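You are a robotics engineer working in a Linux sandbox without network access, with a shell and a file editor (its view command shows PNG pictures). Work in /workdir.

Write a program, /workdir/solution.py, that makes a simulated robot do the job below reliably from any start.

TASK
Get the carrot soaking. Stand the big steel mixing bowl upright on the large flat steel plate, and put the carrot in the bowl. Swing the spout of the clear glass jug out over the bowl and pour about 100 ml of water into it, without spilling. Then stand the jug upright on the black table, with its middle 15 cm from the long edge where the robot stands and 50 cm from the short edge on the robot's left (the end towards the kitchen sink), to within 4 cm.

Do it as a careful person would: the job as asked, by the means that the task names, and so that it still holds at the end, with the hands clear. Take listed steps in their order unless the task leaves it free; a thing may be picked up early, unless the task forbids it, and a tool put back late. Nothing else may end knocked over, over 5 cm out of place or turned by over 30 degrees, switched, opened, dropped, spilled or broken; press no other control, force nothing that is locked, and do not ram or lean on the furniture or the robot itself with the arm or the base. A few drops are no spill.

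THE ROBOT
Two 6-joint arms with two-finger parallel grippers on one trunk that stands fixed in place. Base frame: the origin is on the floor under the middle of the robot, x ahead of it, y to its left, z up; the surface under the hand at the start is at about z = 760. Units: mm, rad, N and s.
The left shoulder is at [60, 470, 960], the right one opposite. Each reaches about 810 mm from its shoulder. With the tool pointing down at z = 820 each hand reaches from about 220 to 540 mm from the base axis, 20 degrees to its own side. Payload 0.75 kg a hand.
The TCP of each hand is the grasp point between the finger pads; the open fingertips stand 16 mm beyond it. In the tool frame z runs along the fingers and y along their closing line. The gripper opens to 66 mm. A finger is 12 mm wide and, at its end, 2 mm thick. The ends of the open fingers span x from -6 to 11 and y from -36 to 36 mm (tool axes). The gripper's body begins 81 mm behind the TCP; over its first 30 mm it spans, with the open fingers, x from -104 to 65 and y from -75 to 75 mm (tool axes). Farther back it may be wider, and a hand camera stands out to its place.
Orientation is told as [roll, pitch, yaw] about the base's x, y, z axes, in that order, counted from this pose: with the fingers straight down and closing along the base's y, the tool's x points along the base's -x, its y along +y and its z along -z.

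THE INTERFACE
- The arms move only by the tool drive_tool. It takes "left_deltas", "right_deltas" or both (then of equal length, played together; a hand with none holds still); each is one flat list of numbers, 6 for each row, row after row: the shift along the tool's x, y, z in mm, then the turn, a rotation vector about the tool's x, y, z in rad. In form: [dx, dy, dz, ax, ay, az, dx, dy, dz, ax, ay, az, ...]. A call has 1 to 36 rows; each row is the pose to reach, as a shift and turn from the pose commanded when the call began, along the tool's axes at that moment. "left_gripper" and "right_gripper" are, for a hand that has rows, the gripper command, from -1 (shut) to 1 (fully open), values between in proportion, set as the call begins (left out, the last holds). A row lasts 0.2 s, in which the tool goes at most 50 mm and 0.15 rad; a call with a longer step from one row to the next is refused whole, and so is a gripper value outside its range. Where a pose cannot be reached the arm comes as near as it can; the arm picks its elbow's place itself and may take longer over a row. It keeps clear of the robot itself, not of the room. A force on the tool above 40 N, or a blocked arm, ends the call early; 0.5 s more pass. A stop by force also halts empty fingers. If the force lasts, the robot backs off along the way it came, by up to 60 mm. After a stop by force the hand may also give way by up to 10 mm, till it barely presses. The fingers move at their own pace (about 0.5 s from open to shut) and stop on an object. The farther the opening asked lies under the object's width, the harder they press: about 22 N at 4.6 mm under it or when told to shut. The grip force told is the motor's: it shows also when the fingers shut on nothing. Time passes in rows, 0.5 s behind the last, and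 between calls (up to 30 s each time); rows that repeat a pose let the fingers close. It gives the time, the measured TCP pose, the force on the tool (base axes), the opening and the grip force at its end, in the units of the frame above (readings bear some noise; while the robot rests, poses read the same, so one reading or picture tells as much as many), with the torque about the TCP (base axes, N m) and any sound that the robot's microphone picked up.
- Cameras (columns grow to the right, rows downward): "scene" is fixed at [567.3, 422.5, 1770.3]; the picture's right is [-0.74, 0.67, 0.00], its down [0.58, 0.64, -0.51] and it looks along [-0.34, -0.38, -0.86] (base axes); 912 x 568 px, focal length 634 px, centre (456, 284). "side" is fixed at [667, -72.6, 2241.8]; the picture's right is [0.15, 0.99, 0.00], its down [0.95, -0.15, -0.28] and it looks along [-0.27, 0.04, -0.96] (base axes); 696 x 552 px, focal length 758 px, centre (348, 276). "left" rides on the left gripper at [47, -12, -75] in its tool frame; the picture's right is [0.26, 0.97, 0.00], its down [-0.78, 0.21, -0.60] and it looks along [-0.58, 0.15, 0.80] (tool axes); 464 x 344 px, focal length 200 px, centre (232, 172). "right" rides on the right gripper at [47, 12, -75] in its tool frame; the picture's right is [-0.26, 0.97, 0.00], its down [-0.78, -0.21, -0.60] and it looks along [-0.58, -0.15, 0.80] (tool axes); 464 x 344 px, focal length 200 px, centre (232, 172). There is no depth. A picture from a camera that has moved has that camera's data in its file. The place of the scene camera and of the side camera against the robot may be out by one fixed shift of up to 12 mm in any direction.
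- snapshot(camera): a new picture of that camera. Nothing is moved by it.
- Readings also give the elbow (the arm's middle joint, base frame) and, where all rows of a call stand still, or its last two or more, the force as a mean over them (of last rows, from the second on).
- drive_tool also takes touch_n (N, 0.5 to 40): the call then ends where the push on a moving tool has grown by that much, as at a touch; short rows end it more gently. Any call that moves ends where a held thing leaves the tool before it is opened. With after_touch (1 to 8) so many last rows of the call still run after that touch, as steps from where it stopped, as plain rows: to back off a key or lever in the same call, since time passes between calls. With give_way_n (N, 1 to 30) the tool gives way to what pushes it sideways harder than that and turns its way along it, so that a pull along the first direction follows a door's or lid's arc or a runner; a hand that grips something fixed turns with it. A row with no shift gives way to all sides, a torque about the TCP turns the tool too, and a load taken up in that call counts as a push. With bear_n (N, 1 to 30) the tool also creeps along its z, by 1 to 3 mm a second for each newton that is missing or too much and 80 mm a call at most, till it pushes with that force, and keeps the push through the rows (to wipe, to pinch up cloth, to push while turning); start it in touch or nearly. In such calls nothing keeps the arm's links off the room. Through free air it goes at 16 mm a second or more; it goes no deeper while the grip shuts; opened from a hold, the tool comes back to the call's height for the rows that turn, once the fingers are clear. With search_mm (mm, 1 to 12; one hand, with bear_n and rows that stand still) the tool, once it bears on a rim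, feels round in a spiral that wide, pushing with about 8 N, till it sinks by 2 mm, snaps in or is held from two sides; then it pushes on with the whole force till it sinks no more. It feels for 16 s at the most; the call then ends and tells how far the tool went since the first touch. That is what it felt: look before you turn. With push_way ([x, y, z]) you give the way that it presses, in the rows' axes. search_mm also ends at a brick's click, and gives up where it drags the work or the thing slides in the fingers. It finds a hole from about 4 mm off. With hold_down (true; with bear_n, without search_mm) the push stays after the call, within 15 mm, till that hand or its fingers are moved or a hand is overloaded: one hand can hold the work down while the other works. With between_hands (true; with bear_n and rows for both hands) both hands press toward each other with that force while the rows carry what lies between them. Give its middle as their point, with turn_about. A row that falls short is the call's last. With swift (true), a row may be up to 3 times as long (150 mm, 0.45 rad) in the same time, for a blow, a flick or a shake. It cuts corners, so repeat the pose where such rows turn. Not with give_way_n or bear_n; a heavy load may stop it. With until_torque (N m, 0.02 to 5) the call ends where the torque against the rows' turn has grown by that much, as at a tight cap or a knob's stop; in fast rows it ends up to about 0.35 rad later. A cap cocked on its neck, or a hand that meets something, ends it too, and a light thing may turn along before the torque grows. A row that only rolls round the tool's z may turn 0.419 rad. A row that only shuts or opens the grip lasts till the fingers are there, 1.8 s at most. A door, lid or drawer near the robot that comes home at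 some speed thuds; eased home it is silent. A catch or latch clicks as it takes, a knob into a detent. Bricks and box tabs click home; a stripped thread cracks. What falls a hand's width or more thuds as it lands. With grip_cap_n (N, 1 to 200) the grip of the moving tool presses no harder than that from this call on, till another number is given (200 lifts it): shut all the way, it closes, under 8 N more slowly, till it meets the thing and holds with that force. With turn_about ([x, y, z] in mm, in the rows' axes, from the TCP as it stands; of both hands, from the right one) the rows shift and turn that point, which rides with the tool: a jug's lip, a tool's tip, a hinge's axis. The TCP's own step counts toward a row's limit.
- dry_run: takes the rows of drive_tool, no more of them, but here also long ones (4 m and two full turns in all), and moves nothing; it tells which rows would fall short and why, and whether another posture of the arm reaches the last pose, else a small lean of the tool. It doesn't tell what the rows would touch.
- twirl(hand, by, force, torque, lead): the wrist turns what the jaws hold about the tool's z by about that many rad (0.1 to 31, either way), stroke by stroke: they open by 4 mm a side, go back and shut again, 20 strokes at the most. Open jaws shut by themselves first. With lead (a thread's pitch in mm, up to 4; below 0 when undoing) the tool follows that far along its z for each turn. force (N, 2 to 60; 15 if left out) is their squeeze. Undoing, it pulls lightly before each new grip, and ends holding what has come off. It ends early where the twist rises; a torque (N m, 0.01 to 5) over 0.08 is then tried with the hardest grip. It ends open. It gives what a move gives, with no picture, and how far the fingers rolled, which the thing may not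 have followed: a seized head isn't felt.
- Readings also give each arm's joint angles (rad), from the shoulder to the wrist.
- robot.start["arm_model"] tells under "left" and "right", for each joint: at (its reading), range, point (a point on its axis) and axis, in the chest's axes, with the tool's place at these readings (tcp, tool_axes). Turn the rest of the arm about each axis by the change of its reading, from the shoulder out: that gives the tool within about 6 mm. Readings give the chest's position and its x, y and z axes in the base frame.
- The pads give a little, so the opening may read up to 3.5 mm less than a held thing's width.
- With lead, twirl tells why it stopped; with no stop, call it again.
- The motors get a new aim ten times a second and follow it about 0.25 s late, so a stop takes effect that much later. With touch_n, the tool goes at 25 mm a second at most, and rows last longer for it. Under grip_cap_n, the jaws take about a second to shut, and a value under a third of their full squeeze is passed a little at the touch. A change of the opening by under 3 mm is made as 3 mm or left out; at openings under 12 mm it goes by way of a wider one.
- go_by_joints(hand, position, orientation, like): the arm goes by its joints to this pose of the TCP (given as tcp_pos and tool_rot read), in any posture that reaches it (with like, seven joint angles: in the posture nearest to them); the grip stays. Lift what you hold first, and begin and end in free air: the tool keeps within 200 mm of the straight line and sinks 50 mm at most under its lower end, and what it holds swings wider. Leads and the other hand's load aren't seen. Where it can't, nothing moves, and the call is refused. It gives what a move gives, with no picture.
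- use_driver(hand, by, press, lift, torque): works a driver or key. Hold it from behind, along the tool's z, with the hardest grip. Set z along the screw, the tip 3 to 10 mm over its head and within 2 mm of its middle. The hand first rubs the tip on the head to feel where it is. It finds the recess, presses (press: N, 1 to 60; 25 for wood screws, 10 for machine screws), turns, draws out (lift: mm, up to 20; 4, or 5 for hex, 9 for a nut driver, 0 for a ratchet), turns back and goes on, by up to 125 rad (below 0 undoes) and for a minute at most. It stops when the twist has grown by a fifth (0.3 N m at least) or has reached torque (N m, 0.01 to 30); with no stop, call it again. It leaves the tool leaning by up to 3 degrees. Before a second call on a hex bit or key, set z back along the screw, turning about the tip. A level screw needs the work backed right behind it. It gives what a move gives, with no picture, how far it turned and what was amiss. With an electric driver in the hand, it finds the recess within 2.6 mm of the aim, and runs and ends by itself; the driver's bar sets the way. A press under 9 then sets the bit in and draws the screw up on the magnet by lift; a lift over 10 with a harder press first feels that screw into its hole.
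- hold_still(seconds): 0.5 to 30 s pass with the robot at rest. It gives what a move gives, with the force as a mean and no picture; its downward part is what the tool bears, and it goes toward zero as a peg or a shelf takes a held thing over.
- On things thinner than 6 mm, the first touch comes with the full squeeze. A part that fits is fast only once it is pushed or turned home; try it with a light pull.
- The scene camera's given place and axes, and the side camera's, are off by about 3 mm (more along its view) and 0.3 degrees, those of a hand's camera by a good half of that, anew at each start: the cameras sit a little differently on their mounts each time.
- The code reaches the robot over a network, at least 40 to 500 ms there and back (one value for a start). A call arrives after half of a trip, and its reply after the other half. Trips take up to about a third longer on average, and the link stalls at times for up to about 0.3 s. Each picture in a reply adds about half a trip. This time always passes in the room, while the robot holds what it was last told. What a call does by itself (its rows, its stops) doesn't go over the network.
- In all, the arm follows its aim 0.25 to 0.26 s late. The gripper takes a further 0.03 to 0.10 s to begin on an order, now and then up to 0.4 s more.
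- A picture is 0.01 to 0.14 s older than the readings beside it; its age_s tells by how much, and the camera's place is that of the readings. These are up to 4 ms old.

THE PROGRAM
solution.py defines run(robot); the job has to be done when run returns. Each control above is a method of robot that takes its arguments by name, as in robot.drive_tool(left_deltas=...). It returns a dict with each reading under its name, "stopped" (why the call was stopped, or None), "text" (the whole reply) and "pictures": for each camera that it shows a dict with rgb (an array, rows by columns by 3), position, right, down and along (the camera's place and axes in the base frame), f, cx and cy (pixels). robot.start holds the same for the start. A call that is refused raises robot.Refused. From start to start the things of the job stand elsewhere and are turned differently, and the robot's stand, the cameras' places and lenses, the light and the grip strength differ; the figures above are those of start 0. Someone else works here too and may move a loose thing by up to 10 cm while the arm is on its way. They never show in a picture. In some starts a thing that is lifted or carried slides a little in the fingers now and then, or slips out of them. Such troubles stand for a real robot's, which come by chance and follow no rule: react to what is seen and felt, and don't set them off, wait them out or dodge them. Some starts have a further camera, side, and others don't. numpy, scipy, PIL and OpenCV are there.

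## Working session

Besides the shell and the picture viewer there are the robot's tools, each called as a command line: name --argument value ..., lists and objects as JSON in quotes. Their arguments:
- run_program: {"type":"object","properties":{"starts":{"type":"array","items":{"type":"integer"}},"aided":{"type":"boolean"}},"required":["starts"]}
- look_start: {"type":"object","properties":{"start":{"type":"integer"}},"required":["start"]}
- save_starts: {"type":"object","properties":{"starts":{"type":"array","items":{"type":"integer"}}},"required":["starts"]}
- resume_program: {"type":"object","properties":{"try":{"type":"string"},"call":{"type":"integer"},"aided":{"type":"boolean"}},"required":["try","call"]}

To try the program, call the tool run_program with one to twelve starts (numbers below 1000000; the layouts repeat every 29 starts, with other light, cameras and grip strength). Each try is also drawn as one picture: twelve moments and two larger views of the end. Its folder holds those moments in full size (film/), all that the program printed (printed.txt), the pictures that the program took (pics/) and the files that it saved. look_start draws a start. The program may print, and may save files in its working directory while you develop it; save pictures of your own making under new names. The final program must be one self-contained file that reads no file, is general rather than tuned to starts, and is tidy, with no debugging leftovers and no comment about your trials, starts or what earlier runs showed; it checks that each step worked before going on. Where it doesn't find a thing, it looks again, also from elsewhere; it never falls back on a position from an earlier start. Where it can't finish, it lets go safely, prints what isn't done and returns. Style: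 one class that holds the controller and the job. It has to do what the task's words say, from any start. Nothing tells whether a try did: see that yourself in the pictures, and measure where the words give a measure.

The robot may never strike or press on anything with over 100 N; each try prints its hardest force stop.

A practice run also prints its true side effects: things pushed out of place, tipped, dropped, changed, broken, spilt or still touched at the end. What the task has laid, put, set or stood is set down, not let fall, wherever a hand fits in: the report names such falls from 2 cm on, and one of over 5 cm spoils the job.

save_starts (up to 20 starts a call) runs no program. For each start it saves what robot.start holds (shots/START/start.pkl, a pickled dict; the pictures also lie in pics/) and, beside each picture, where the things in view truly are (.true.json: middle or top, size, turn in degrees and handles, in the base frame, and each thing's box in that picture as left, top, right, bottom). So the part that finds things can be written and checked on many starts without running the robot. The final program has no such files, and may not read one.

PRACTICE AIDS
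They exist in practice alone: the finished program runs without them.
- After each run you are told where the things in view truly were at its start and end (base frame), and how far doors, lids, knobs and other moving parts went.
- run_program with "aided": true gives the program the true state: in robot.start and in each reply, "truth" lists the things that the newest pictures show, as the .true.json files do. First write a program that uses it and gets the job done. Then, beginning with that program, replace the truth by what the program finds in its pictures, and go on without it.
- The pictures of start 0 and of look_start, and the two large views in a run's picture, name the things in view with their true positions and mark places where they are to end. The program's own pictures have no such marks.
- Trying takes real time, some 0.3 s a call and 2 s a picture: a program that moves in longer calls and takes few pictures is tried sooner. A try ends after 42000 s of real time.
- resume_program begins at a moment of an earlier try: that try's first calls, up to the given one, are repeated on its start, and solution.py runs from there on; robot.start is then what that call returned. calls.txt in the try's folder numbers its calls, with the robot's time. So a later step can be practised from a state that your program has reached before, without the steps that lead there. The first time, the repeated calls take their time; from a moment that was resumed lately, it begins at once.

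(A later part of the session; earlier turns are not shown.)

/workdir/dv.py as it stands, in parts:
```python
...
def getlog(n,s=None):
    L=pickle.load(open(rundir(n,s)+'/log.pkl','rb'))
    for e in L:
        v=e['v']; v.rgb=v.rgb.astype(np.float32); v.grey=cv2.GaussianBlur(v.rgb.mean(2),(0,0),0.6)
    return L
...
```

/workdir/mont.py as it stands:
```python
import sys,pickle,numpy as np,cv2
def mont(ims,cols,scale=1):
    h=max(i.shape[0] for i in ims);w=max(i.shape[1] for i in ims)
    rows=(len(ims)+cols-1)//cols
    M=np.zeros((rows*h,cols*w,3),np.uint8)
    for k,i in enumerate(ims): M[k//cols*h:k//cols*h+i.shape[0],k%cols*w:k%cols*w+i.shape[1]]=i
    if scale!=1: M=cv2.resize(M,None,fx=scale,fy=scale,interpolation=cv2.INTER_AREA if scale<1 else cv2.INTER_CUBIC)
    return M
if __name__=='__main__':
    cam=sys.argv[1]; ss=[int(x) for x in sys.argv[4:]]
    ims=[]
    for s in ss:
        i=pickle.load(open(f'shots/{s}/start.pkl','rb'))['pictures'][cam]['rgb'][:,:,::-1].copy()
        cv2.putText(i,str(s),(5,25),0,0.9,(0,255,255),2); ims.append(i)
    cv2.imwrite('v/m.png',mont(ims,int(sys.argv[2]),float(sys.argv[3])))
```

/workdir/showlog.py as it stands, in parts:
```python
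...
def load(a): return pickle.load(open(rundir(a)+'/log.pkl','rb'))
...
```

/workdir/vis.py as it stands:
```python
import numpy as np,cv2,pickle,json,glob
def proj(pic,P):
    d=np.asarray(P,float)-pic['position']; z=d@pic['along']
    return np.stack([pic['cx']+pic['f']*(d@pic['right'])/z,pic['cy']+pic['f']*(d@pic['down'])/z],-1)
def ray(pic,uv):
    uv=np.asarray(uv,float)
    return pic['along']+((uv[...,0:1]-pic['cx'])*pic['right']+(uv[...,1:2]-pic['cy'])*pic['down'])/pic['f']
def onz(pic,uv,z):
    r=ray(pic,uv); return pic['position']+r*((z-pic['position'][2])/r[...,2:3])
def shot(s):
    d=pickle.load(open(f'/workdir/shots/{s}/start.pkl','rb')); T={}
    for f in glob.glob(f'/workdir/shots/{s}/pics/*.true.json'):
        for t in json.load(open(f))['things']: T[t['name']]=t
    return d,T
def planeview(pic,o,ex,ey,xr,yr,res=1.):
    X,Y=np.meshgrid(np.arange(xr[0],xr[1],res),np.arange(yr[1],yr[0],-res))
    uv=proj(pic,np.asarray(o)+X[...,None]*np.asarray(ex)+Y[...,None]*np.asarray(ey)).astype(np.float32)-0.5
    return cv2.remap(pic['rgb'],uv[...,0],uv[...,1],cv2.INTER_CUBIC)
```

```bash
cd /workdir; cat dv.py | head -60; cat sh.py; ls runs; ls runs/018_start0 runs/019_start0; tail -60 runs/018_start0/printed.txt
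```

```text
from core import *
import core,pickle,json,glob,time
from vis import shot
from mont import mont
def view_of(pic,cam):
    f=[] if cam not in('left','right') else [np.array(o)*[1 if cam=='left' else -1,1]+[0 if cam=='left' else 463,0] for o in OPEN_FINGERS]
    return prepare(pic,f)
def paint(v,sets,sc=2,crop=None):
    im=cv2.resize(np.clip(v.rgb,0,255).astype(np.uint8)[:,:,::-1].copy(),None,fx=sc,fy=sc,interpolation=cv2.INTER_CUBIC)
    for P,col in sets:
        uv,d=project(v,P)
        for (u,w),k in zip(uv,d):
            if k>5 and abs(u)<3000 and abs(w)<3000: cv2.circle(im,(int(((u+0.5)*sc-0.5)*16),int(((w+0.5)*sc-0.5)*16)),16,col,-1,cv2.LINE_AA,4)
    return im
def pts(shape,f): return f.position+shape.points@f.rot.T
def T_(T,n): return [v for k,v in T.items() if n in k][0]
def rundir(a,s=None): return sorted(glob.glob(f'/workdir/runs/{int(a):03d}_start{"*" if s is None else s}'))[0]
def loadpic(path):
    p=json.load(open(path[:-4]+'.json')); p['rgb']=cv2.imread(path)[:,:,::-1].copy(); return view_of(p,path[:-4].split('_')[-1])
def label(im,t): cv2.putText(im,str(t),(5,18),0,0.6,(0,255,255),2); return im
np.set_printoptions(suppress=True,precision=1,linewidth=200)
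def getlog(n,s=None):
    L=pickle.load(open(rundir(n,s)+'/log.pkl','rb'))
    for e in L:
        v=e['v']; v.rgb=v.rgb.astype(np.float32); v.grey=cv2.GaussianBlur(v.rgb.mean(2),(0,0),0.6)
    return L
def show(n,s,idx=None,cols=4,sc=1,out='v/m.png'):
    L=getlog(n,s); ims=[]
    for k in (idx if idx is not None else range(len(L))):
        if k>=len(L): break
        e=L[k]; im=paint(e['v'],[],sc); m=cv2.resize(e['v'].free,None,fx=sc,fy=sc,interpolation=0)
        cv2.drawContours(im,cv2.findContours(m,cv2.RETR_LIST,cv2.CHAIN_APPROX_SIMPLE)[0],-1,(0,160,0),1)
        ims.append(label(im,f"{k%len(L)} [{e['n']}] {e['hand'][0]} {e['by'][:30]}"))
    cv2.imwrite(out,mont(ims,cols))
import sys
from dv import *
a=sys.argv; idx=None
if len(a)>3:
    idx=[]
    for x in a[3:]: idx+= list(range(*map(int,x.split(':')))) if ':' in x else [int(x)]
show(int(a[1]),int(a[2]),idx)
003_start0
004_start1
005_start1
005_start117
005_start30
005_start59
005_start88
006_start1
007_start0
007_start8
008_start0
009_start0
010_start0
011_start0
012_start0
013_start10
013_start18
013_start36
014_start10
014_start18
014_start36
015_start10
015_start18
015_start2
015_start25
015_start27
015_start3
015_start4
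015_start6
016_start0
017_start0
018_start0
019_start0
runs/018_start0:
calls.txt
film
film.png
log.pkl
pics
printed.txt
solution.py

runs/019_start0:
calls.txt
film
film.png
log.pkl
mem.pkl
pics
printed.txt
solution.py
[2 2s] locate plate [372.2  63.5 783.2] 0.92/0.88 plate [370, 70, 772] y90 t0 z760
[4 9s] plate [355.4  64.  782. ] 0.97/0.96 plate [370, 70, 772] y90 t0 z760
[6 11s] locate bowl [ 364.5 -188.6  881.4] 0.81/0.81 bowl [360, -200, 822] y90 t0 z760
[12 22s] take bowl right err [ 0.5 -1.4 -2.1] w 14.3 F 21.8 [ 363.1 -200.2  883.5] 0 bowl [358, -198, 823] y91 t0 z760
[14 24s] held True [  2.7 124.1  24.1] [  0.2  19.6 -53.8] tilt 0.7 [ 361.9 -200.4  924.8] bowl [358, -200, 864] y91 t1 z799
[17 29s] plate [357.3  64.2 782. ] 0.94/0.37 plate [370, 70, 772] y90 t0 z760 bowl [339.   52.5 921.7] t2.9 bowl [352, 55, 862] y90 t3 z790
[26 44s] plate [358.3  66.7 782. ] 0.79/0.35 plate [371, 72, 772] y90 t0 z760 bowl [357.   66.2 886.8] t0.8 bowl [368, 72, 826] y91 t0 z764
[33 56s] take carrot right err [ 1.5  0.7 -2.2] w 27.5 F 22.1 [ 357.3 -404.2  780. ] 71 carrot [354, -435, 776] y72 t0 z760
[36 64s] sight_bowl left [356.5  65.5 886.5] 0.95/0.96 bowl [368, 72, 826] y91 t0 z764 carrot [260, -133, 946] y-117 t17 z907
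[46 86s] sight_bowl left [356.4  64.7 886.1] 0.89/0.96 bowl [368, 72, 826] y91 t0 z764 carrot [383, 86, 810] y-117 t20 z765
[48 94s] survey None [370. 370. 760.] jug [386, 285, 873] y-180 t0 z760
[50 96s] survey None [370. 370. 760.] jug [386, 285, 873] y-180 t0 z760
[52 98s] survey [379. 358. 760.] [370. 370. 760.] jug [386, 285, 873] y-180 t0 z760
[55 107s] sight_bowl right [363.2  78.4 881.8] 0.83/0.94 bowl [368, 72, 826] y91 t0 z764 carrot [383, 86, 810] y-117 t20 z765
[57 110s] locate jug [360.5 284.3 950.6] 0.89/1.00 jug [386, 285, 873] y-180 t0 z760
[64 122s] take jug left err [ 0.1 -0.4 -1.5] w 4.4 F 22.5 [358.7 285.6 953. ] -180 jug [385, 284, 873] y-176 t0 z759
[65 122s] held True [ 3.  45.9 -9.4] [  0.7   3.9 -57.2] tilt 0.5 [356.9 283.4 954. ] jug [385, 284, 873] y-176 t0 z759
[67 124s] held True [  4.2  45.2 -10.4] [  0.3   3.3 -57.2] tilt 2.5 [355.4 282.9 973. ] jug [380, 286, 891] y-174 t3 z772
[70 132s] sight_bowl right [364.2  76.8 883. ] 0.82/0.93 bowl [368, 72, 826] y91 t0 z764 carrot [383, 86, 810] y-117 t20 z765
[72 137s] held True [ 5.1 42.6 -9.3] [  0.1   2.7 -57.2] tilt 28.5 [ 361.5  150.9 1129.1] jug [374, 94, 1066] y125 t27 z915
[74 140s] held True [  5.9  42.4 -10.8] [  2.2  -1.1 -57.2] tilt 50.2 [ 378.1   21.  1073. ] jug [390, -58, 1037] y133 t49 z881
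tilt 69.5 poured 0
tilt 71.0 poured 0
tilt 72.5 poured 0
tilt 74.0 poured 0
tilt 75.5 poured 0
tilt 77.0 poured 0
tilt 78.5 poured 0
tilt 80.0 poured 0
tilt 81.5 poured 0
tilt 83.0 poured 0
tilt 84.5 poured 0
tilt 86.0 poured 0
tilt 87.5 poured 55
tilt 88.6 poured 74
tilt 89.3 poured 95
[126 215s] STOP drive_tool stopped in row 5 (left hand): the force on the tool passed its limit at 40 N (the readings are from after the stop); the commanded pose is now the measured one
[127 217s] STOP drive_tool stopped in row 12 (left hand): the force on the tool passed its limit at 40 N (the readings are from after the stop); the commanded pose is now the measured one
[128 220s] STOP drive_tool stopped in row 11 (left hand): the force on the tool passed its limit at 40 N (the readings are from after the stop); the commanded pose is now the measured one
Trying to pour the water: the left hand is held up: stopped in row 11 (left hand): the force on the tool passed its limit at 40 N (the readings are from after the stop); the commanded pose is now the measured one.
[131 231s] STOP drive_tool stopped in row 8 (left hand): the force on the tool passed its limit at 40 N (the readings are from after the stop); the commanded pose is now the measured one
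[132 233s] STOP drive_tool stopped in row 10 (left hand): the force on the tool passed its limit at 40 N (the readings are from after the stop); the commanded pose is now the measured one
[133 236s] STOP drive_tool stopped in row 14 (left hand): the force on the tool passed its limit at 40 N (the readings are from after the stop); the commanded pose is now the measured one
Trouble while letting go: the left hand is held up: stopped in row 14 (left hand): the force on the tool passed its limit at 40 N (the readings are from after the stop); the commanded pose is now the measured one.
[134 239s] STOP drive_tool stopped in row 4 (left hand): the force on the tool passed its limit at 40 N (the readings are from after the stop); the commanded pose is now the measured one
[135 241s] STOP drive_tool stopped in row 4 (left hand): the force on the tool passed its limit at 40 N (the readings are from after the stop); the commanded pose is now the measured one
Trying to pour the water: I don't see the bowl on the plate.
[144 275s] STOP drive_tool stopped in row 4 (left hand): the force on the tool passed its limit at 40 N (the readings are from after the stop); the commanded pose is now the measured one
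[147 280s] STOP drive_tool stopped in row 4 (left hand): the force on the tool passed its limit at 40 N (the readings are from after the stop); the commanded pose is now the measured one
Trouble while letting go: the left hand is held up: stopped in row 4 (left hand): the force on the tool passed its limit at 40 N (the readings are from after the stop); the commanded pose is now the measured one.
Trying to pour the water: I don't see the bowl on the plate.
Trying to pour the water: I don't see the bowl on the plate.
Trying to pour the water: I don't see the bowl on the plate.
Trying to pour the water: I don't see the bowl on the plate.
Not done: pour the water, stand the jug at its place.
```

```bash
cd /workdir; cat solution.py; cat runs/019_start0/printed.txt; sed -n 60,160p runs/018_start0/calls.txt | cut -c1-220
```

```text
import sys; sys.path.insert(0,'/workdir')
from dbg import *
def run(robot):
    d=pickle.load(open('/workdir/shots/0/start.pkl','rb')); now=robot.start
    class R:
        Refused=robot.Refused; start={**now,'arm_model':d['arm_model']}
        def __getattr__(p,n): return getattr(robot,n)
    c=Dbg(R()); h='left'
    c.held['left']=Record(position=np.array([5.9,42.4,-10.8]),side=1,name='jug')
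    g=pinch(np.zeros(3)-10*Z,0-JUG_GRIP,44.5,4*DEG); rot=g[1].T@frame(Z,-X); c.held['left'].rot=frame(np.array([2.2,-1.1,-57.2]),rot[:,0])
    c.bowl['left']=np.array([356,65,885.])
    for t in list(range(66,-1,-4))+list(range(10,70,8)):
        P=c.pour_pose(t*DEG,45); ok=c.follow(h,between(c.pose(h),P,8,0.03))
        print(t,ok,c.state['left_force'],c.state['left_wrist_torque'],c.pose(h)[0]-P[0],np.round(c.joints(h)/DEG))
    c.dump()
[1 215s] STOP drive_tool stopped in row 5 (left hand): the force on the tool passed its limit at 40 N  [1.0, -1.5, -1.1] [-0.1, -1.1, -0.5]
66 False [1.0, -1.5, -1.1] [0.73, -0.04, -0.22] [  3.9   0.2 -41.6] [44. 26. 83. 76. 46. -8.]
62 True [1.4, -1.3, -18.9] [0.38, -0.12, 0.33] [  2.8  -0.5 -29. ] [45. 26. 76. 62. 49.  9.]
[3 218s] STOP drive_tool stopped in row 7 (left hand): the arm was blocked; the commanded pose is now the measured one [4.6, -4.6, 2.8] [0.9, -0.7, -0.3]
58 False [4.6, -4.6, 2.8] [0.41, 0.12, -0.29] [  7.1  -7.  -48.2] [45. 26. 74. 57. 52. 13.]
54 True [19.1, -21.2, -21.8] [-0.12, -0.16, 0.32] [  7.7  -4.7 -58.4] [44. 25. 72. 47. 57. 22.]
[5 223s] STOP drive_tool stopped in row 3 (left hand): the force on the tool passed its limit at 40 N  [1.7, -1.8, 0.0] [-0.3, -0.5, -0.4]
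50 False [1.7, -1.8, 0.0] [0.23, 0.18, -0.17] [  9.7 -19.9 -74.3] [44. 25. 71. 46. 58. 23.]
[6 224s] STOP drive_tool stopped in row 12 (left hand): the force on the tool passed its limit at 40 N  [-0.1, 0.5, -1.8] [1.2, -0.2, 0.0]
46 False [-0.1, 0.5, -1.8] [0.22, 0.15, -0.12] [  9.8 -14.1 -77.5] [44. 24. 69. 38. 65. 29.]
42 True [12.0, -9.9, -8.9] [0.43, 0.19, -0.16] [  6.7   1.1 -25.3] [42. 17. 67. 34. 72. 33.]
38 True [4.5, -4.8, -16.4] [-0.11, -0.14, 0.21] [-0.1 -0.9  0. ] [42. 14. 66. 32. 76. 34.]
34 True [6.9, -7.2, -13.3] [-0.2, -0.18, 0.15] [-0.9 -0.   2.3] [42. 12. 66. 28. 80. 35.]
30 True [1.7, -1.7, -19.4] [-0.19, -0.21, 0.1] [-0.1  0.6  0.8] [41. 11. 66. 25. 84. 36.]
26 True [12.8, -12.7, -4.2] [-0.26, -0.23, 0.08] [ 1.   0.3 -0.5] [40. 10. 66. 22. 88. 36.]
22 True [18.4, -16.9, 2.5] [-0.31, -0.22, 0.16] [-1.2  0.4  0.9] [39.  8. 68. 20. 90. 35.]
18 True [19.4, -16.4, 2.1] [-0.37, -0.25, 0.07] [ 0.3 -0.8  0.9] [39.  7. 68. 17. 94. 35.]
14 True [19.2, -15.0, 2.5] [-0.38, -0.25, 0.08] [-0.8  0.2  2.7] [38.  5. 71. 13. 96. 34.]
10 True [17.8, -14.3, 0.7] [-0.47, -0.28, 0.11] [-0.1 -0.4  0.8] [37.  4. 75. 10. 96. 33.]
6 True [17.1, -13.1, 0.3] [-0.49, -0.34, 0.09] [-1.   0.8  0. ] [36.  2. 78.  7. 98. 31.]
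2 True [15.8, -11.6, 2.5] [-0.02, 0.23, 0.0] [-0.4 -0.4  3.2] [36. -0. 86.  4. 94. 30.]
10 True [-15.0, 13.0, -22.0] [-0.3, -0.4, 0.03] [-2.7  0.9  2.9] [38.  3. 75. 10. 97. 33.]
18 True [-15.5, 12.9, -20.4] [0.27, 0.08, -0.09] [ 1.5 -0.8 -1.2] [39.  8. 68. 16. 94. 35.]
26 True [-16.0, 15.1, -19.9] [0.51, 0.1, -0.15] [-0.8  1.1 -1.4] [40. 10. 67. 21. 88. 36.]
34 True [-17.0, 15.2, -20.0] [0.69, 0.11, -0.14] [ 1.9 -0.  -0.8] [41. 13. 65. 28. 81. 35.]
42 True [1.9, -1.5, 0.9] [0.76, 0.1, -0.16] [-1.1 -1.  -2.1] [43. 15. 67. 34. 72. 32.]
50 True [-4.8, 6.6, -6.1] [0.87, 0.07, -0.28] [-0.5  1.3 -3.1] [44. 18. 68. 41. 64. 28.]
58 True [3.4, -1.3, -0.3] [0.99, 0.03, -0.36] [ 0.6 -1.4  3.7] [45. 22. 73. 54. 52. 16.]
66 True [1.5, -1.7, -0.5] [0.96, -0.09, -0.26] [ 2.5 -0.9 -1.7] [44. 24. 80. 71. 47. -2.]
60 116.1 s drive_tool
61 117.2 s drive_tool
62 119.1 s drive_tool
63 120.0 s drive_tool
64 122.3 s drive_tool
65 122.5 s snapshot
66 124.5 s drive_tool
67 124.7 s snapshot
68 128.3 s drive_tool
69 132.4 s drive_tool
70 132.6 s snapshot
71 136.6 s drive_tool
72 136.7 s snapshot
73 140.2 s drive_tool
74 140.4 s snapshot
75 142.6 s drive_tool
76 142.8 s snapshot
77 143.1 s snapshot
78 146.7 s drive_tool
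79 149.3 s hold_still
80 149.5 s snapshot
81 151.1 s drive_tool
82 153.8 s hold_still
83 153.9 s snapshot
84 155.5 s drive_tool
85 158.2 s hold_still
86 158.3 s snapshot
87 159.9 s drive_tool
88 162.6 s hold_still
89 162.7 s snapshot
90 164.1 s drive_tool
91 166.8 s hold_still
92 167.0 s snapshot
93 168.4 s drive_tool
94 171.1 s hold_still
95 171.2 s snapshot
96 172.6 s drive_tool
97 175.2 s hold_still
98 175.4 s snapshot
99 176.6 s drive_tool
100 179.2 s hold_still
101 179.4 s snapshot
102 180.8 s drive_tool
103 183.5 s hold_still
104 183.7 s snapshot
105 185.1 s drive_tool
106 187.7 s hold_still
107 187.9 s snapshot
108 189.3 s drive_tool
109 191.9 s hold_still
110 192.1 s snapshot
111 193.5 s drive_tool
112 196.1 s hold_still
113 196.3 s snapshot
114 197.7 s drive_tool
115 200.4 s hold_still
116 200.5 s snapshot
117 201.9 s drive_tool
118 204.6 s hold_still
119 204.7 s snapshot
120 205.9 s drive_tool
121 208.6 s hold_still
122 208.7 s snapshot
123 211.1 s drive_tool
124 214.8 s hold_still
125 215.0 s snapshot
126 216.6 s drive_tool
127 219.6 s drive_tool
128 222.5 s drive_tool
129 229.3 s drive_tool
130 230.6 s drive_tool
131 232.8 s drive_tool
132 235.5 s drive_tool
133 239.1 s drive_tool
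134 240.6 s drive_tool
135 242.0 s drive_tool
136 249.6 s drive_tool
137 251.1 s drive_tool
138 257.9 s drive_tool
139 258.0 s snapshot
140 265.3 s drive_tool
141 266.6 s drive_tool
142 271.1 s drive_tool
143 275.4 s drive_tool
144 277.1 s drive_tool
145 278.4 s drive_tool
146 279.5 s drive_tool
147 280.9 s drive_tool
148 282.0 s drive_tool
149 283.1 s drive_tool
150 285.6 s drive_tool
151 292.3 s drive_tool
152 292.5 s snapshot
153 299.7 s drive_tool
154 301.0 s drive_tool
155 305.5 s drive_tool
156 309.8 s drive_tool
157 311.1 s drive_tool
158 311.9 s drive_tool
159 313.6 s drive_tool
160 314.7 s drive_tool
```

```bash
cd /workdir; python - <<'E'
import pickle,numpy as np
np.set_printoptions(suppress=True,precision=3,linewidth=200)
M=pickle.load(open('runs/019_start0/mem.pkl','rb'))
for n,name,k,r in M['calls'][:8]:
    print(n,name,len(k.get('left_deltas',[]))//6, np.array(k['left_deltas'][-6:]))
    print(r['text'][:900])
E
ls runs/019_start0/film runs/019_start0/pics | head -60
```

```text
1 drive_tool 6 [ 10.832 -48.402 -13.769  -0.038   0.019   0.07 ]
time_s: 216.6
left_tcp_pos: [385.4, -39.2, 1023.0]
left_tool_rot: [-1.168, -0.032, -0.08]
left_force: [1.0, -1.5, -1.1]
left_wrist_torque: [0.73, -0.04, -0.22]
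left_gripper_width: 3.7
left_grasp_force: 22.2
left_joint angles: [0.768, 0.463, 0.0, 1.45, 1.332, 0.812, -0.131]
left_elbow: [195.0, 340.1, 1202.1]
right_tcp_pos: [186.4, 37.0, 1021.0]
right_tool_rot: [0.059, 0.923, -2.899]
right_force: [-0.1, -1.1, -0.5]
right_wrist_torque: [0.01, 0.01, -0.04]
right_gripper_width: 66.0
right_grasp_force: 0.1
right_joint angles: [1.635, 0.464, 0.0, 1.309, -0.946, 1.368, -1.515]
right_elbow: [47.8, -283.0, 1202.1]
left joints allow a turn about the tool's z of: [2.793, -3.142]
chest position: [-0.0, -0.1, 959.9]
chest axes: [[1.0, 0.0, -0.0001], [0.0, 1.0, 0.0], [0.0001, 0.0, 1.0]]
stops so far: 1, the hardest at 40 N
stopped in row 5 (left hand): the force on the tool passed its limit at 40 N (th
2 drive_tool 6 [  4.813 -55.418 -17.049  -0.06   -0.002   0.047]
time_s: 218.5
left_tcp_pos: [384.3, -44.5, 1040.8]
left_tool_rot: [-1.059, -0.017, -0.089]
left_force: [1.4, -1.3, -18.9]
left_wrist_torque: [0.38, -0.12, 0.33]
left_gripper_width: 3.7
left_grasp_force: 22.2
left_joint angles: [0.789, 0.461, 0.0, 1.325, 1.075, 0.85, 0.147]
left_elbow: [190.9, 336.9, 1201.9]
right_tcp_pos: [186.5, 37.0, 1021.0]
right_tool_rot: [0.059, 0.923, -2.899]
right_force: [-0.6, -0.1, -0.5]
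right_wrist_torque: [0.01, 0.02, 0.0]
right_gripper_width: 66.0
right_grasp_force: 0.0
right_joint angles: [1.635, 0.464, 0.0, 1.309, -0.946, 1.368, -1.515]
right_elbow: [47.8, -283.0, 1202.1]
left joints allow a turn about the tool's z of: [3.142, -2.793]
chest position: [-0.0, -0.1, 959.9]
chest axes: [[1.0, 0.0, -0.0001], [0.0, 1.0, 0.0], [0.0001, 0.0, 1.0]]
stops so far: 1, the hardest at 40 N
3 drive_tool 7 [  2.328 -31.275 -38.563  -0.033  -0.022   0.033]
time_s: 220.5
left_tcp_pos: [385.9, -35.8, 1038.8]
left_tool_rot: [-1.002, -0.002, -0.098]
left_force: [4.6, -4.6, 2.8]
left_wrist_torque: [0.41, 0.12, -0.29]
left_gripper_width: 3.5
left_grasp_force: 21.3
left_joint angles: [0.78, 0.459, 0.0, 1.299, 0.988, 0.899, 0.225]
left_elbow: [192.9, 339.1, 1202.0]
right_tcp_pos: [186.5, 37.0, 1021.0]
right_tool_rot: [0.061, 0.923, -2.899]
right_force: [0.9, -0.7, -0.3]
right_wrist_torque: [0.0, 0.0, -0.01]
right_gripper_width: 66.0
right_grasp_force: 0.0
right_joint angles: [1.635, 0.464, 0.0, 1.309, -0.946, 1.368, -1.515]
right_elbow: [47.8, -283.0, 1202.1]
left joints allow a turn about the tool's z of: [3.142, -2.793]
chest position: [-0.1, -0.1, 959.9]
chest axes: [[1.0, 0.0, -0.0001], [0.0, 1.0, 0.0001], [0.0001, -0.0001, 1.0]]
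stops so far: 2, the hardest at 40 N
stopped in row 7 (left hand): the arm was blocked; the commanded pose is now t
4 drive_tool 9 [ 11.379 -51.168 -62.081  -0.036  -0.036   0.051]
time_s: 223.0
left_tcp_pos: [383.9, -17.4, 1046.9]
left_tool_rot: [-0.885, 0.023, -0.096]
left_force: [19.1, -21.2, -21.8]
left_wrist_torque: [-0.12, -0.16, 0.32]
left_gripper_width: 3.3
left_grasp_force: 22.2
left_joint angles: [0.773, 0.431, 0.0, 1.255, 0.819, 0.997, 0.387]
left_elbow: [188.0, 345.0, 1207.9]
right_tcp_pos: [186.5, 37.0, 1021.0]
right_tool_rot: [0.061, 0.923, -2.899]
right_force: [-0.2, -0.2, -0.3]
right_wrist_torque: [0.0, 0.01, -0.04]
right_gripper_width: 66.0
right_grasp_force: 0.0
right_joint angles: [1.635, 0.464, 0.0, 1.309, -0.946, 1.368, -1.515]
right_elbow: [47.8, -283.0, 1202.1]
left joints allow a turn about the tool's z of: [3.316, -2.618]
chest position: [-0.0, -0.1, 959.9]
chest axes: [[1.0, 0.0, -0.0001], [0.0, 1.0, 0.0001], [0.0001, -0.0001, 1.0]]
stops so far: 2, the hardest at 40 N
5 drive_tool 10 [ 14.067 -44.578 -63.448   0.002  -0.039   0.056]
time_s: 224.2
left_tcp_pos: [383.3, -15.7, 1047.6]
left_tool_rot: [-0.874, 0.028, -0.098]
left_force: [1.7, -1.8, 0.0]
left_wrist_torque: [0.23, 0.18, -0.17]
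left_gripper_width: 3.3
left_grasp_force: 22.6
left_joint angles: [0.773, 0.431, 0.0, 1.248, 0.805, 1.011, 0.403]
left_elbow: [188.0, 345.0, 1207.9]
right_tcp_pos: [186.4, 37.1, 1021.0]
right_tool_rot: [0.061, 0.923, -2.899]
right_force: [-0.3, -0.5, -0.4]
right_wrist_torque: [-0.01, 0.02, -0.03]
right_gripper_width: 66.0
right_grasp_force: 0.1
right_joint angles: [1.635, 0.464, 0.0, 1.309, -0.946, 1.368, -1.515]
right_elbow: [47.8, -283.0, 1202.1]
left joints allow a turn about the tool's z of: [3.316, -2.618]
chest position: [-0.0, -0.1, 959.9]
chest axes: [[1.0, 0.0001, -0.0001], [-0.0001, 1.0, 0.0001], [0.0001, -0.0001, 1.0]]
stops so far: 3, the hardest at 40 N
stopped in row 3 (left hand): the force on the tool passed its limi
6 drive_tool 12 [ 18.279 -42.667 -86.883  -0.048  -0.051   0.062]
time_s: 227.2
left_tcp_pos: [380.9, 7.7, 1049.5]
left_tool_rot: [-0.747, 0.056, -0.105]
left_force: [-0.1, 0.5, -1.8]
left_wrist_torque: [0.22, 0.15, -0.12]
left_gripper_width: 3.3
left_grasp_force: 21.5
left_joint angles: [0.763, 0.414, 0.0, 1.206, 0.668, 1.14, 0.51]
left_elbow: [187.1, 349.0, 1211.1]
right_tcp_pos: [186.4, 37.0, 1021.0]
right_tool_rot: [0.061, 0.923, -2.899]
right_force: [1.2, -0.2, 0.0]
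right_wrist_torque: [0.0, 0.01, -0.02]
right_gripper_width: 66.0
right_grasp_force: 0.0
right_joint angles: [1.635, 0.464, 0.0, 1.309, -0.946, 1.368, -1.515]
right_elbow: [47.8, -283.0, 1202.1]
left joints allow a turn about the tool's z of: [3.491, -2.443]
chest position: [-0.0, -0.1, 959.9]
chest axes: [[1.0, 0.0, -0.0001], [0.0, 1.0, 0.0], [0.0001, 0.0, 1.0]]
stops so far: 4, the hardest at 40 N
stopped in row 12 (left hand): the force on the tool passed its limit at 40 N (the readi
7 drive_tool 12 [ 20.864 -36.037 -89.216   0.009  -0.076   0.068]
time_s: 230.4
left_tcp_pos: [375.2, 41.3, 1105.9]
left_tool_rot: [-0.712, 0.005, -0.098]
left_force: [12.0, -9.9, -8.9]
left_wrist_torque: [0.43, 0.19, -0.16]
left_gripper_width: 3.7
left_grasp_force: 22.2
left_joint angles: [0.738, 0.302, 0.0, 1.175, 0.588, 1.253, 0.572]
left_elbow: [168.0, 371.9, 1229.0]
right_tcp_pos: [186.5, 37.0, 1020.9]
right_tool_rot: [0.061, 0.923, -2.899]
right_force: [0.5, 0.2, 0.2]
right_wrist_torque: [0.0, 0.05, -0.03]
right_gripper_width: 66.0
right_grasp_force: 0.1
right_joint angles: [1.635, 0.464, 0.0, 1.309, -0.946, 1.368, -1.515]
right_elbow: [48.0, -283.0, 1201.0]
left joints allow a turn about the tool's z of: [3.491, -2.443]
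chest position: [-0.0, -0.1, 959.9]
chest axes: [[1.0, 0.0, -0.0001], [0.0, 1.0, 0.0], [0.0001, 0.0, 1.0]]
stops so far: 4, the hardest at 40 N
8 drive_tool 5 [ 11.094  -5.584 -32.685  -0.033  -0.017   0.028]
time_s: 232.2
left_tcp_pos: [365.8, 58.3, 1134.4]
left_tool_rot: [-0.688, -0.021, -0.115]
left_force: [4.5, -4.8, -16.4]
left_wrist_torque: [-0.11, -0.14, 0.21]
left_gripper_width: 3.7
left_grasp_force: 21.9
left_joint angles: [0.733, 0.246, 0.0, 1.148, 0.552, 1.328, 0.59]
left_elbow: [157.1, 381.9, 1236.0]
right_tcp_pos: [186.5, 37.0, 1020.9]
right_tool_rot: [0.061, 0.923, -2.899]
right_force: [-0.4, -0.6, 0.5]
right_wrist_torque: [-0.03, 0.02, -0.01]
right_gripper_width: 66.0
right_grasp_force: 0.2
right_joint angles: [1.635, 0.464, 0.0, 1.309, -0.946, 1.368, -1.515]
right_elbow: [48.0, -283.0, 1201.0]
left joints allow a turn about the tool's z of: [3.665, -2.443]
chest position: [-0.0, -0.1, 959.9]
chest axes: [[1.0, 0.0, -0.0001], [0.0, 1.0, 0.0], [0.0001, 0.0, 1.0]]
stops so far: 4, the hardest at 40 N
runs/019_start0/film:
00_0s.png
01_22s.png
02_44s.png
03_56s.png
04_79s.png
05_100s.png
06_122s.png
07_149s.png
08_177s.png
09_198s.png
10_232s.png
11_260s.png

runs/019_start0/pics:
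152_right.json
152_right.png
```

```bash
cd /workdir; python sh.py 18 0 -16:0 2>&1 | tail -3; python - <<'E'
from dv import *
L=getlog(18,0)
for i,e in enumerate(L): print(i,e['n'],e['hand'],e['by'])
E
```

```text
0 2 left locate<locate
1 4 left watch<sight_plate
2 6 right locate<locate
3 8 right take_bowl<stand_bowl
4 14 right check_held<check_held
5 17 left watch<sight_plate
6 26 left watch<sight_plate
7 28 right locate_carrot<put_carrot
8 30 right take_carrot<put_carrot
9 36 left watch<sight_bowl
10 46 left watch<sight_bowl
11 48 left survey<survey
12 50 left survey<survey
13 52 left survey<survey
14 55 right watch<sight_bowl
15 57 left locate<locate
16 59 left take_jug<pour_water
17 65 left check_held<check_held
18 67 left check_held<check_held
19 70 right watch<sight_bowl
20 72 left check_held<check_held
21 74 left check_held<check_held
22 76 right water_tint<pour_water
23 77 right water_tint<pour_water
24 80 right water_tint<pour_water
25 83 right water_tint<pour_water
26 86 right water_tint<pour_water
27 89 right water_tint<pour_water
28 92 right water_tint<pour_water
29 95 right water_tint<pour_water
30 98 right water_tint<pour_water
31 101 right water_tint<pour_water
32 104 right water_tint<pour_water
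33 107 right water_tint<pour_water
34 110 right water_tint<pour_water
35 113 right water_tint<pour_water
36 116 right water_tint<pour_water
37 119 right water_tint<pour_water
38 122 right water_tint<pour_water
39 125 right water_tint<pour_water
40 139 right watch<sight_bowl
41 152 right watch<sight_bowl
42 169 right watch<sight_bowl
43 176 right watch<sight_bowl
44 183 right watch<sight_bowl
```

```bash
cd /workdir; python - <<'E'
import pickle,numpy as np
np.set_printoptions(suppress=True,precision=3,linewidth=200)
M=pickle.load(open('runs/019_start0/mem.pkl','rb'))
for n,name,k,r in M['calls'][:10]:
    t=r['text']; print(n,t[t.index('chest axes'):].split('\n',1)[1][:700])
print(r.keys())
E
python sh.py 18 0 19 20 21 22 30 37 38 39 40 11 12 13
```

```text
1 stops so far: 1, the hardest at 40 N
stopped in row 5 (left hand): the force on the tool passed its limit at 40 N (the readings are from after the stop); the commanded pose is now the measured one
2 stops so far: 1, the hardest at 40 N
3 stops so far: 2, the hardest at 40 N
stopped in row 7 (left hand): the arm was blocked; the commanded pose is now the measured one
4 stops so far: 2, the hardest at 40 N
5 stops so far: 3, the hardest at 40 N
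stopped in row 3 (left hand): the force on the tool passed its limit at 40 N (the readings are from after the stop); the commanded pose is now the measured one
6 stops so far: 4, the hardest at 40 N
stopped in row 12 (left hand): the force on the tool passed its limit at 40 N (the readings are from after the stop); the commanded pose is now the measured one
7 stops so far: 4, the hardest at 40 N
8 stops so far: 4, the hardest at 40 N
9 stops so far: 4, the hardest at 40 N
10 stops so far: 4, the hardest at 40 N
dict_keys(['stopped', 'text', 'time_s', 'left_tcp_pos', 'left_tool_rot', 'left_force', 'left_wrist_torque', 'left_gripper_width', 'left_grasp_force', 'left_joint angles', 'left_elbow', 'right_tcp_pos', 'right_tool_rot', 'right_force', 'right_wrist_torque', 'right_gripper_width', 'right_grasp_force', 'right_joint angles', 'right_elbow', "left joints allow a turn about the tool's z of", 'chest position', 'chest axes', 'stops so far'])
```

View /workdir/v/m.png

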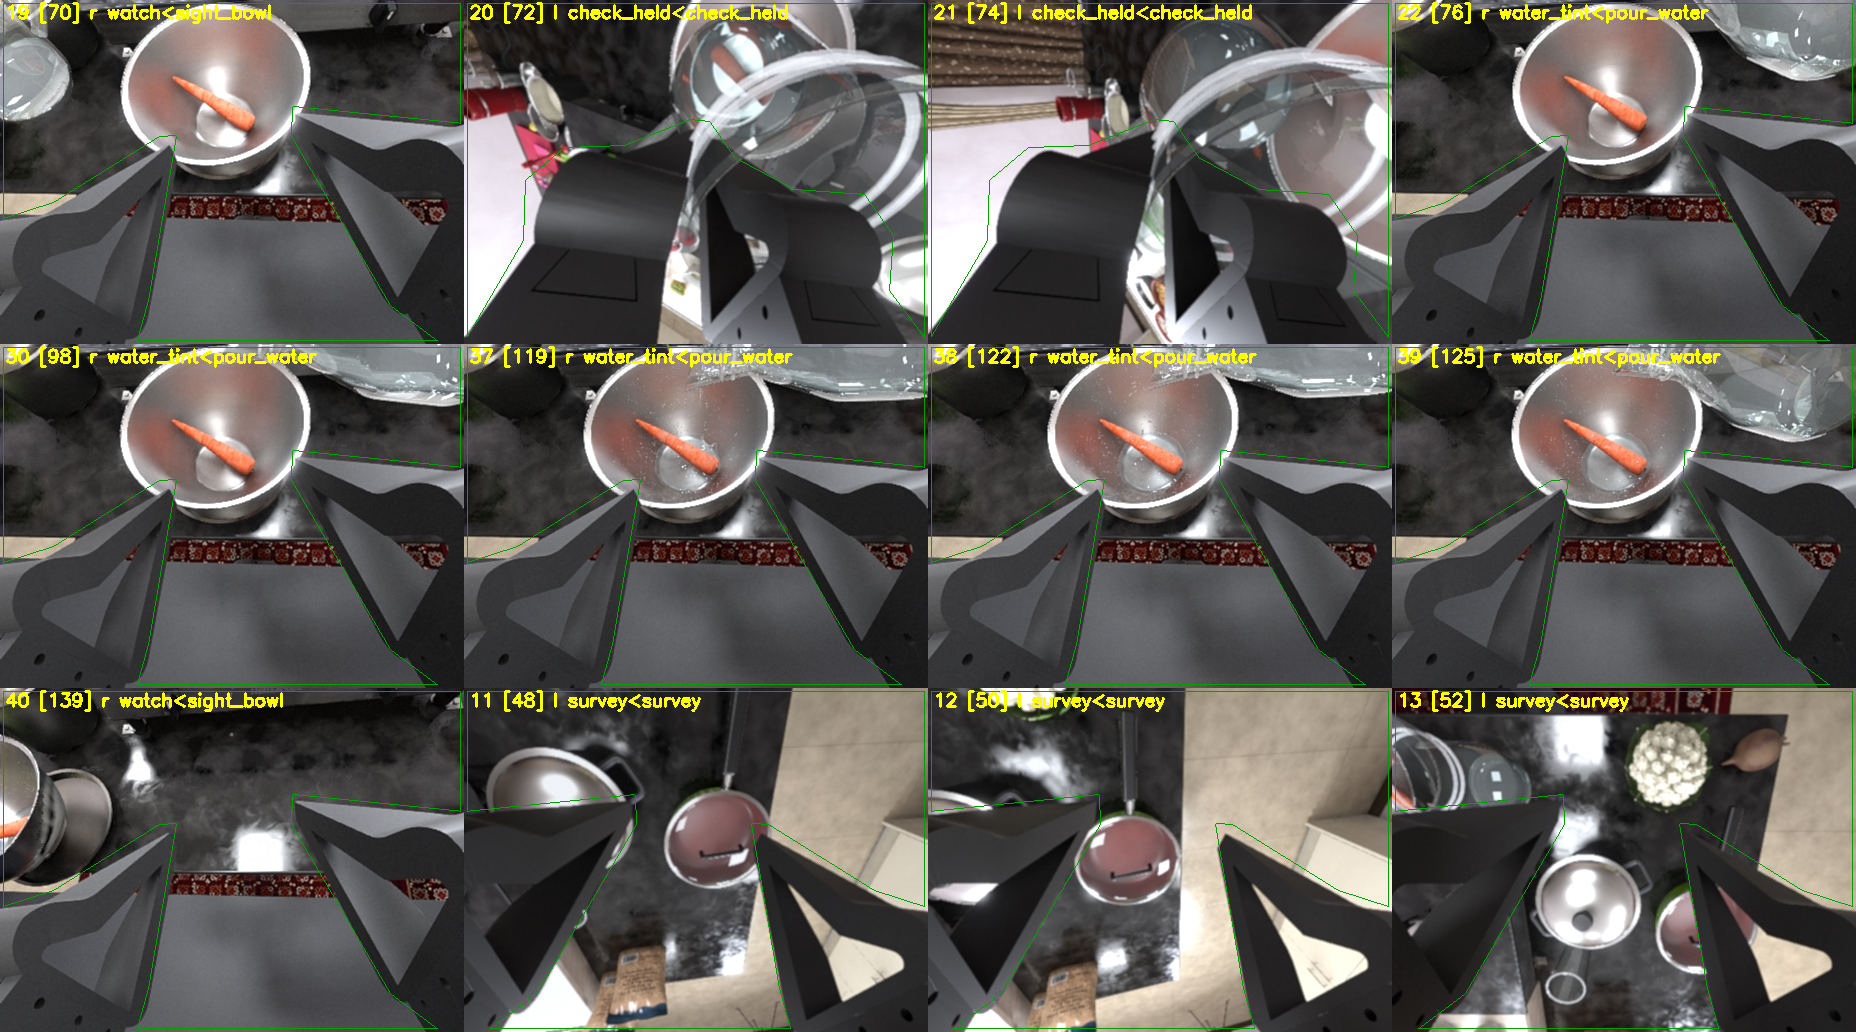

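```bash
cd /workdir; ls runs/018_start0/film; python - <<'E'
import cv2,glob
from mont import mont
f=sorted(glob.glob('runs/018_start0/film/*'))
ims=[cv2.imread(x) for x in f]; print(ims[0].shape)
a=cv2.imread('runs/019_start0/film/10_232s.png'); b=cv2.imread('runs/019_start0/film/09_198s.png')
cv2.imwrite('v/m.png',mont([b,a,ims[4],ims[5]],2))
E
python - <<'E'
import json
T=json.load(open('/workdir/shots/0/pics/000_scene.true.json')) if False else None
import glob
print(glob.glob('/workdir/shots/0/**/*.true.json',recursive=True))
for f in glob.glob('/workdir/shots/0/**/*scene.true.json',recursive=True):
    T=json.load(open(f))
    for t in (T if isinstance(T,list) else T.get('things',T)): print(t)
E
```

```text
00_0s.png
01_22s.png
02_51s.png
03_70s.png
04_94s.png
05_122s.png
06_149s.png
07_188s.png
08_220s.png
09_265s.png
10_334s.png
11_380s.png
(400, 640, 3)
['/workdir/shots/0/pics/000_side.true.json', '/workdir/shots/0/pics/000_scene.true.json', '/workdir/shots/0/pics/000_right.true.json', '/workdir/shots/0/pics/000_left.true.json']
{'name': 'steel mixing bowl', 'centre': [360.0, -200.0, 822.0], 'size': [260.0, 256.0, 125.0], 'yaw': 90.0, 'tilt': 0, 'foot_top_z': [760.0, 885.0], 'box': [220, 192, 369, 327]}
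{'name': 'large steel plate', 'centre': [370.0, 70.0, 772.0], 'size': [250.0, 246.0, 24.0], 'yaw': 90.0, 'tilt': 0, 'foot_top_z': [760.0, 784.0], 'box': [324, 324, 475, 466]}
{'name': 'carrot', 'centre': [352.0, -434.0, 776.0], 'size': [167.0, 33.0, 32.0], 'yaw': 73.0, 'tilt': 0, 'foot_top_z': [760.0, 792.0], 'box': [236, 183, 253, 218]}
{'name': 'glass jug', 'centre': [386.0, 285.0, 873.0], 'size': [179.0, 124.0, 226.0], 'yaw': -180.0, 'tilt': 0, 'foot_top_z': [760.0, 986.0], 'box': [434, 403, 545, 524]}
{'name': 'black glass table', 'top': [350.0, -100.0, 760.0], 'size': [1220.0, 230.0], 'yaw': 90.0, 'box': [0, 54, 693, 568]}
{'name': 'small burner knob', 'centre': [510.0, 163.0, 843.0], 'handles': [[501.0, 163.0, 843.0]], 'moves': 'turns', 'axis': [-1.0, 0.0, 0.0], 'pivot': [520.0, 163.0, 843.0], 'now': 0.0, 'shut_open': [0.0, 160.0], 'box': [353, 467, 375, 492]}
{'name': 'big burner knob', 'centre': [510.0, -197.0, 843.0], 'handles': [[501.0, -197.0, 843.0]], 'moves': 'turns', 'axis': [-1.0, 0.0, 0.0], 'pivot': [520.0, -197.0, 843.0], 'now': 0.0, 'shut_open': [0.0, 160.0], 'box': [221, 305, 243, 327]}
{'name': 'banana leaf', 'centre': [659.0, -197.0, 950.0], 'corners': [[598.0, -95.0, 959.0], [616.0, -308.0, 958.0], [721.0, -299.0, 954.0], [702.0, -86.0, 955.0]], 'top_z': 959.0, 'own_corners': [[721.0, -299.0, 954.0], [702.0, -86.0, 955.0], [598.0, -95.0, 959.0], [616.0, -308.0, 958.0]], 'lies_open': 1.0, 'box': [45, 276, 190, 417]}
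{'name': 'white plate', 'centre': [685.0, -197.0, 944.0], 'size': [230.0, 230.0, 22.0], 'yaw': 90.0, 'tilt': 0, 'foot_top_z': [933.0, 955.0], 'box': [14, 285, 183, 433]}
```

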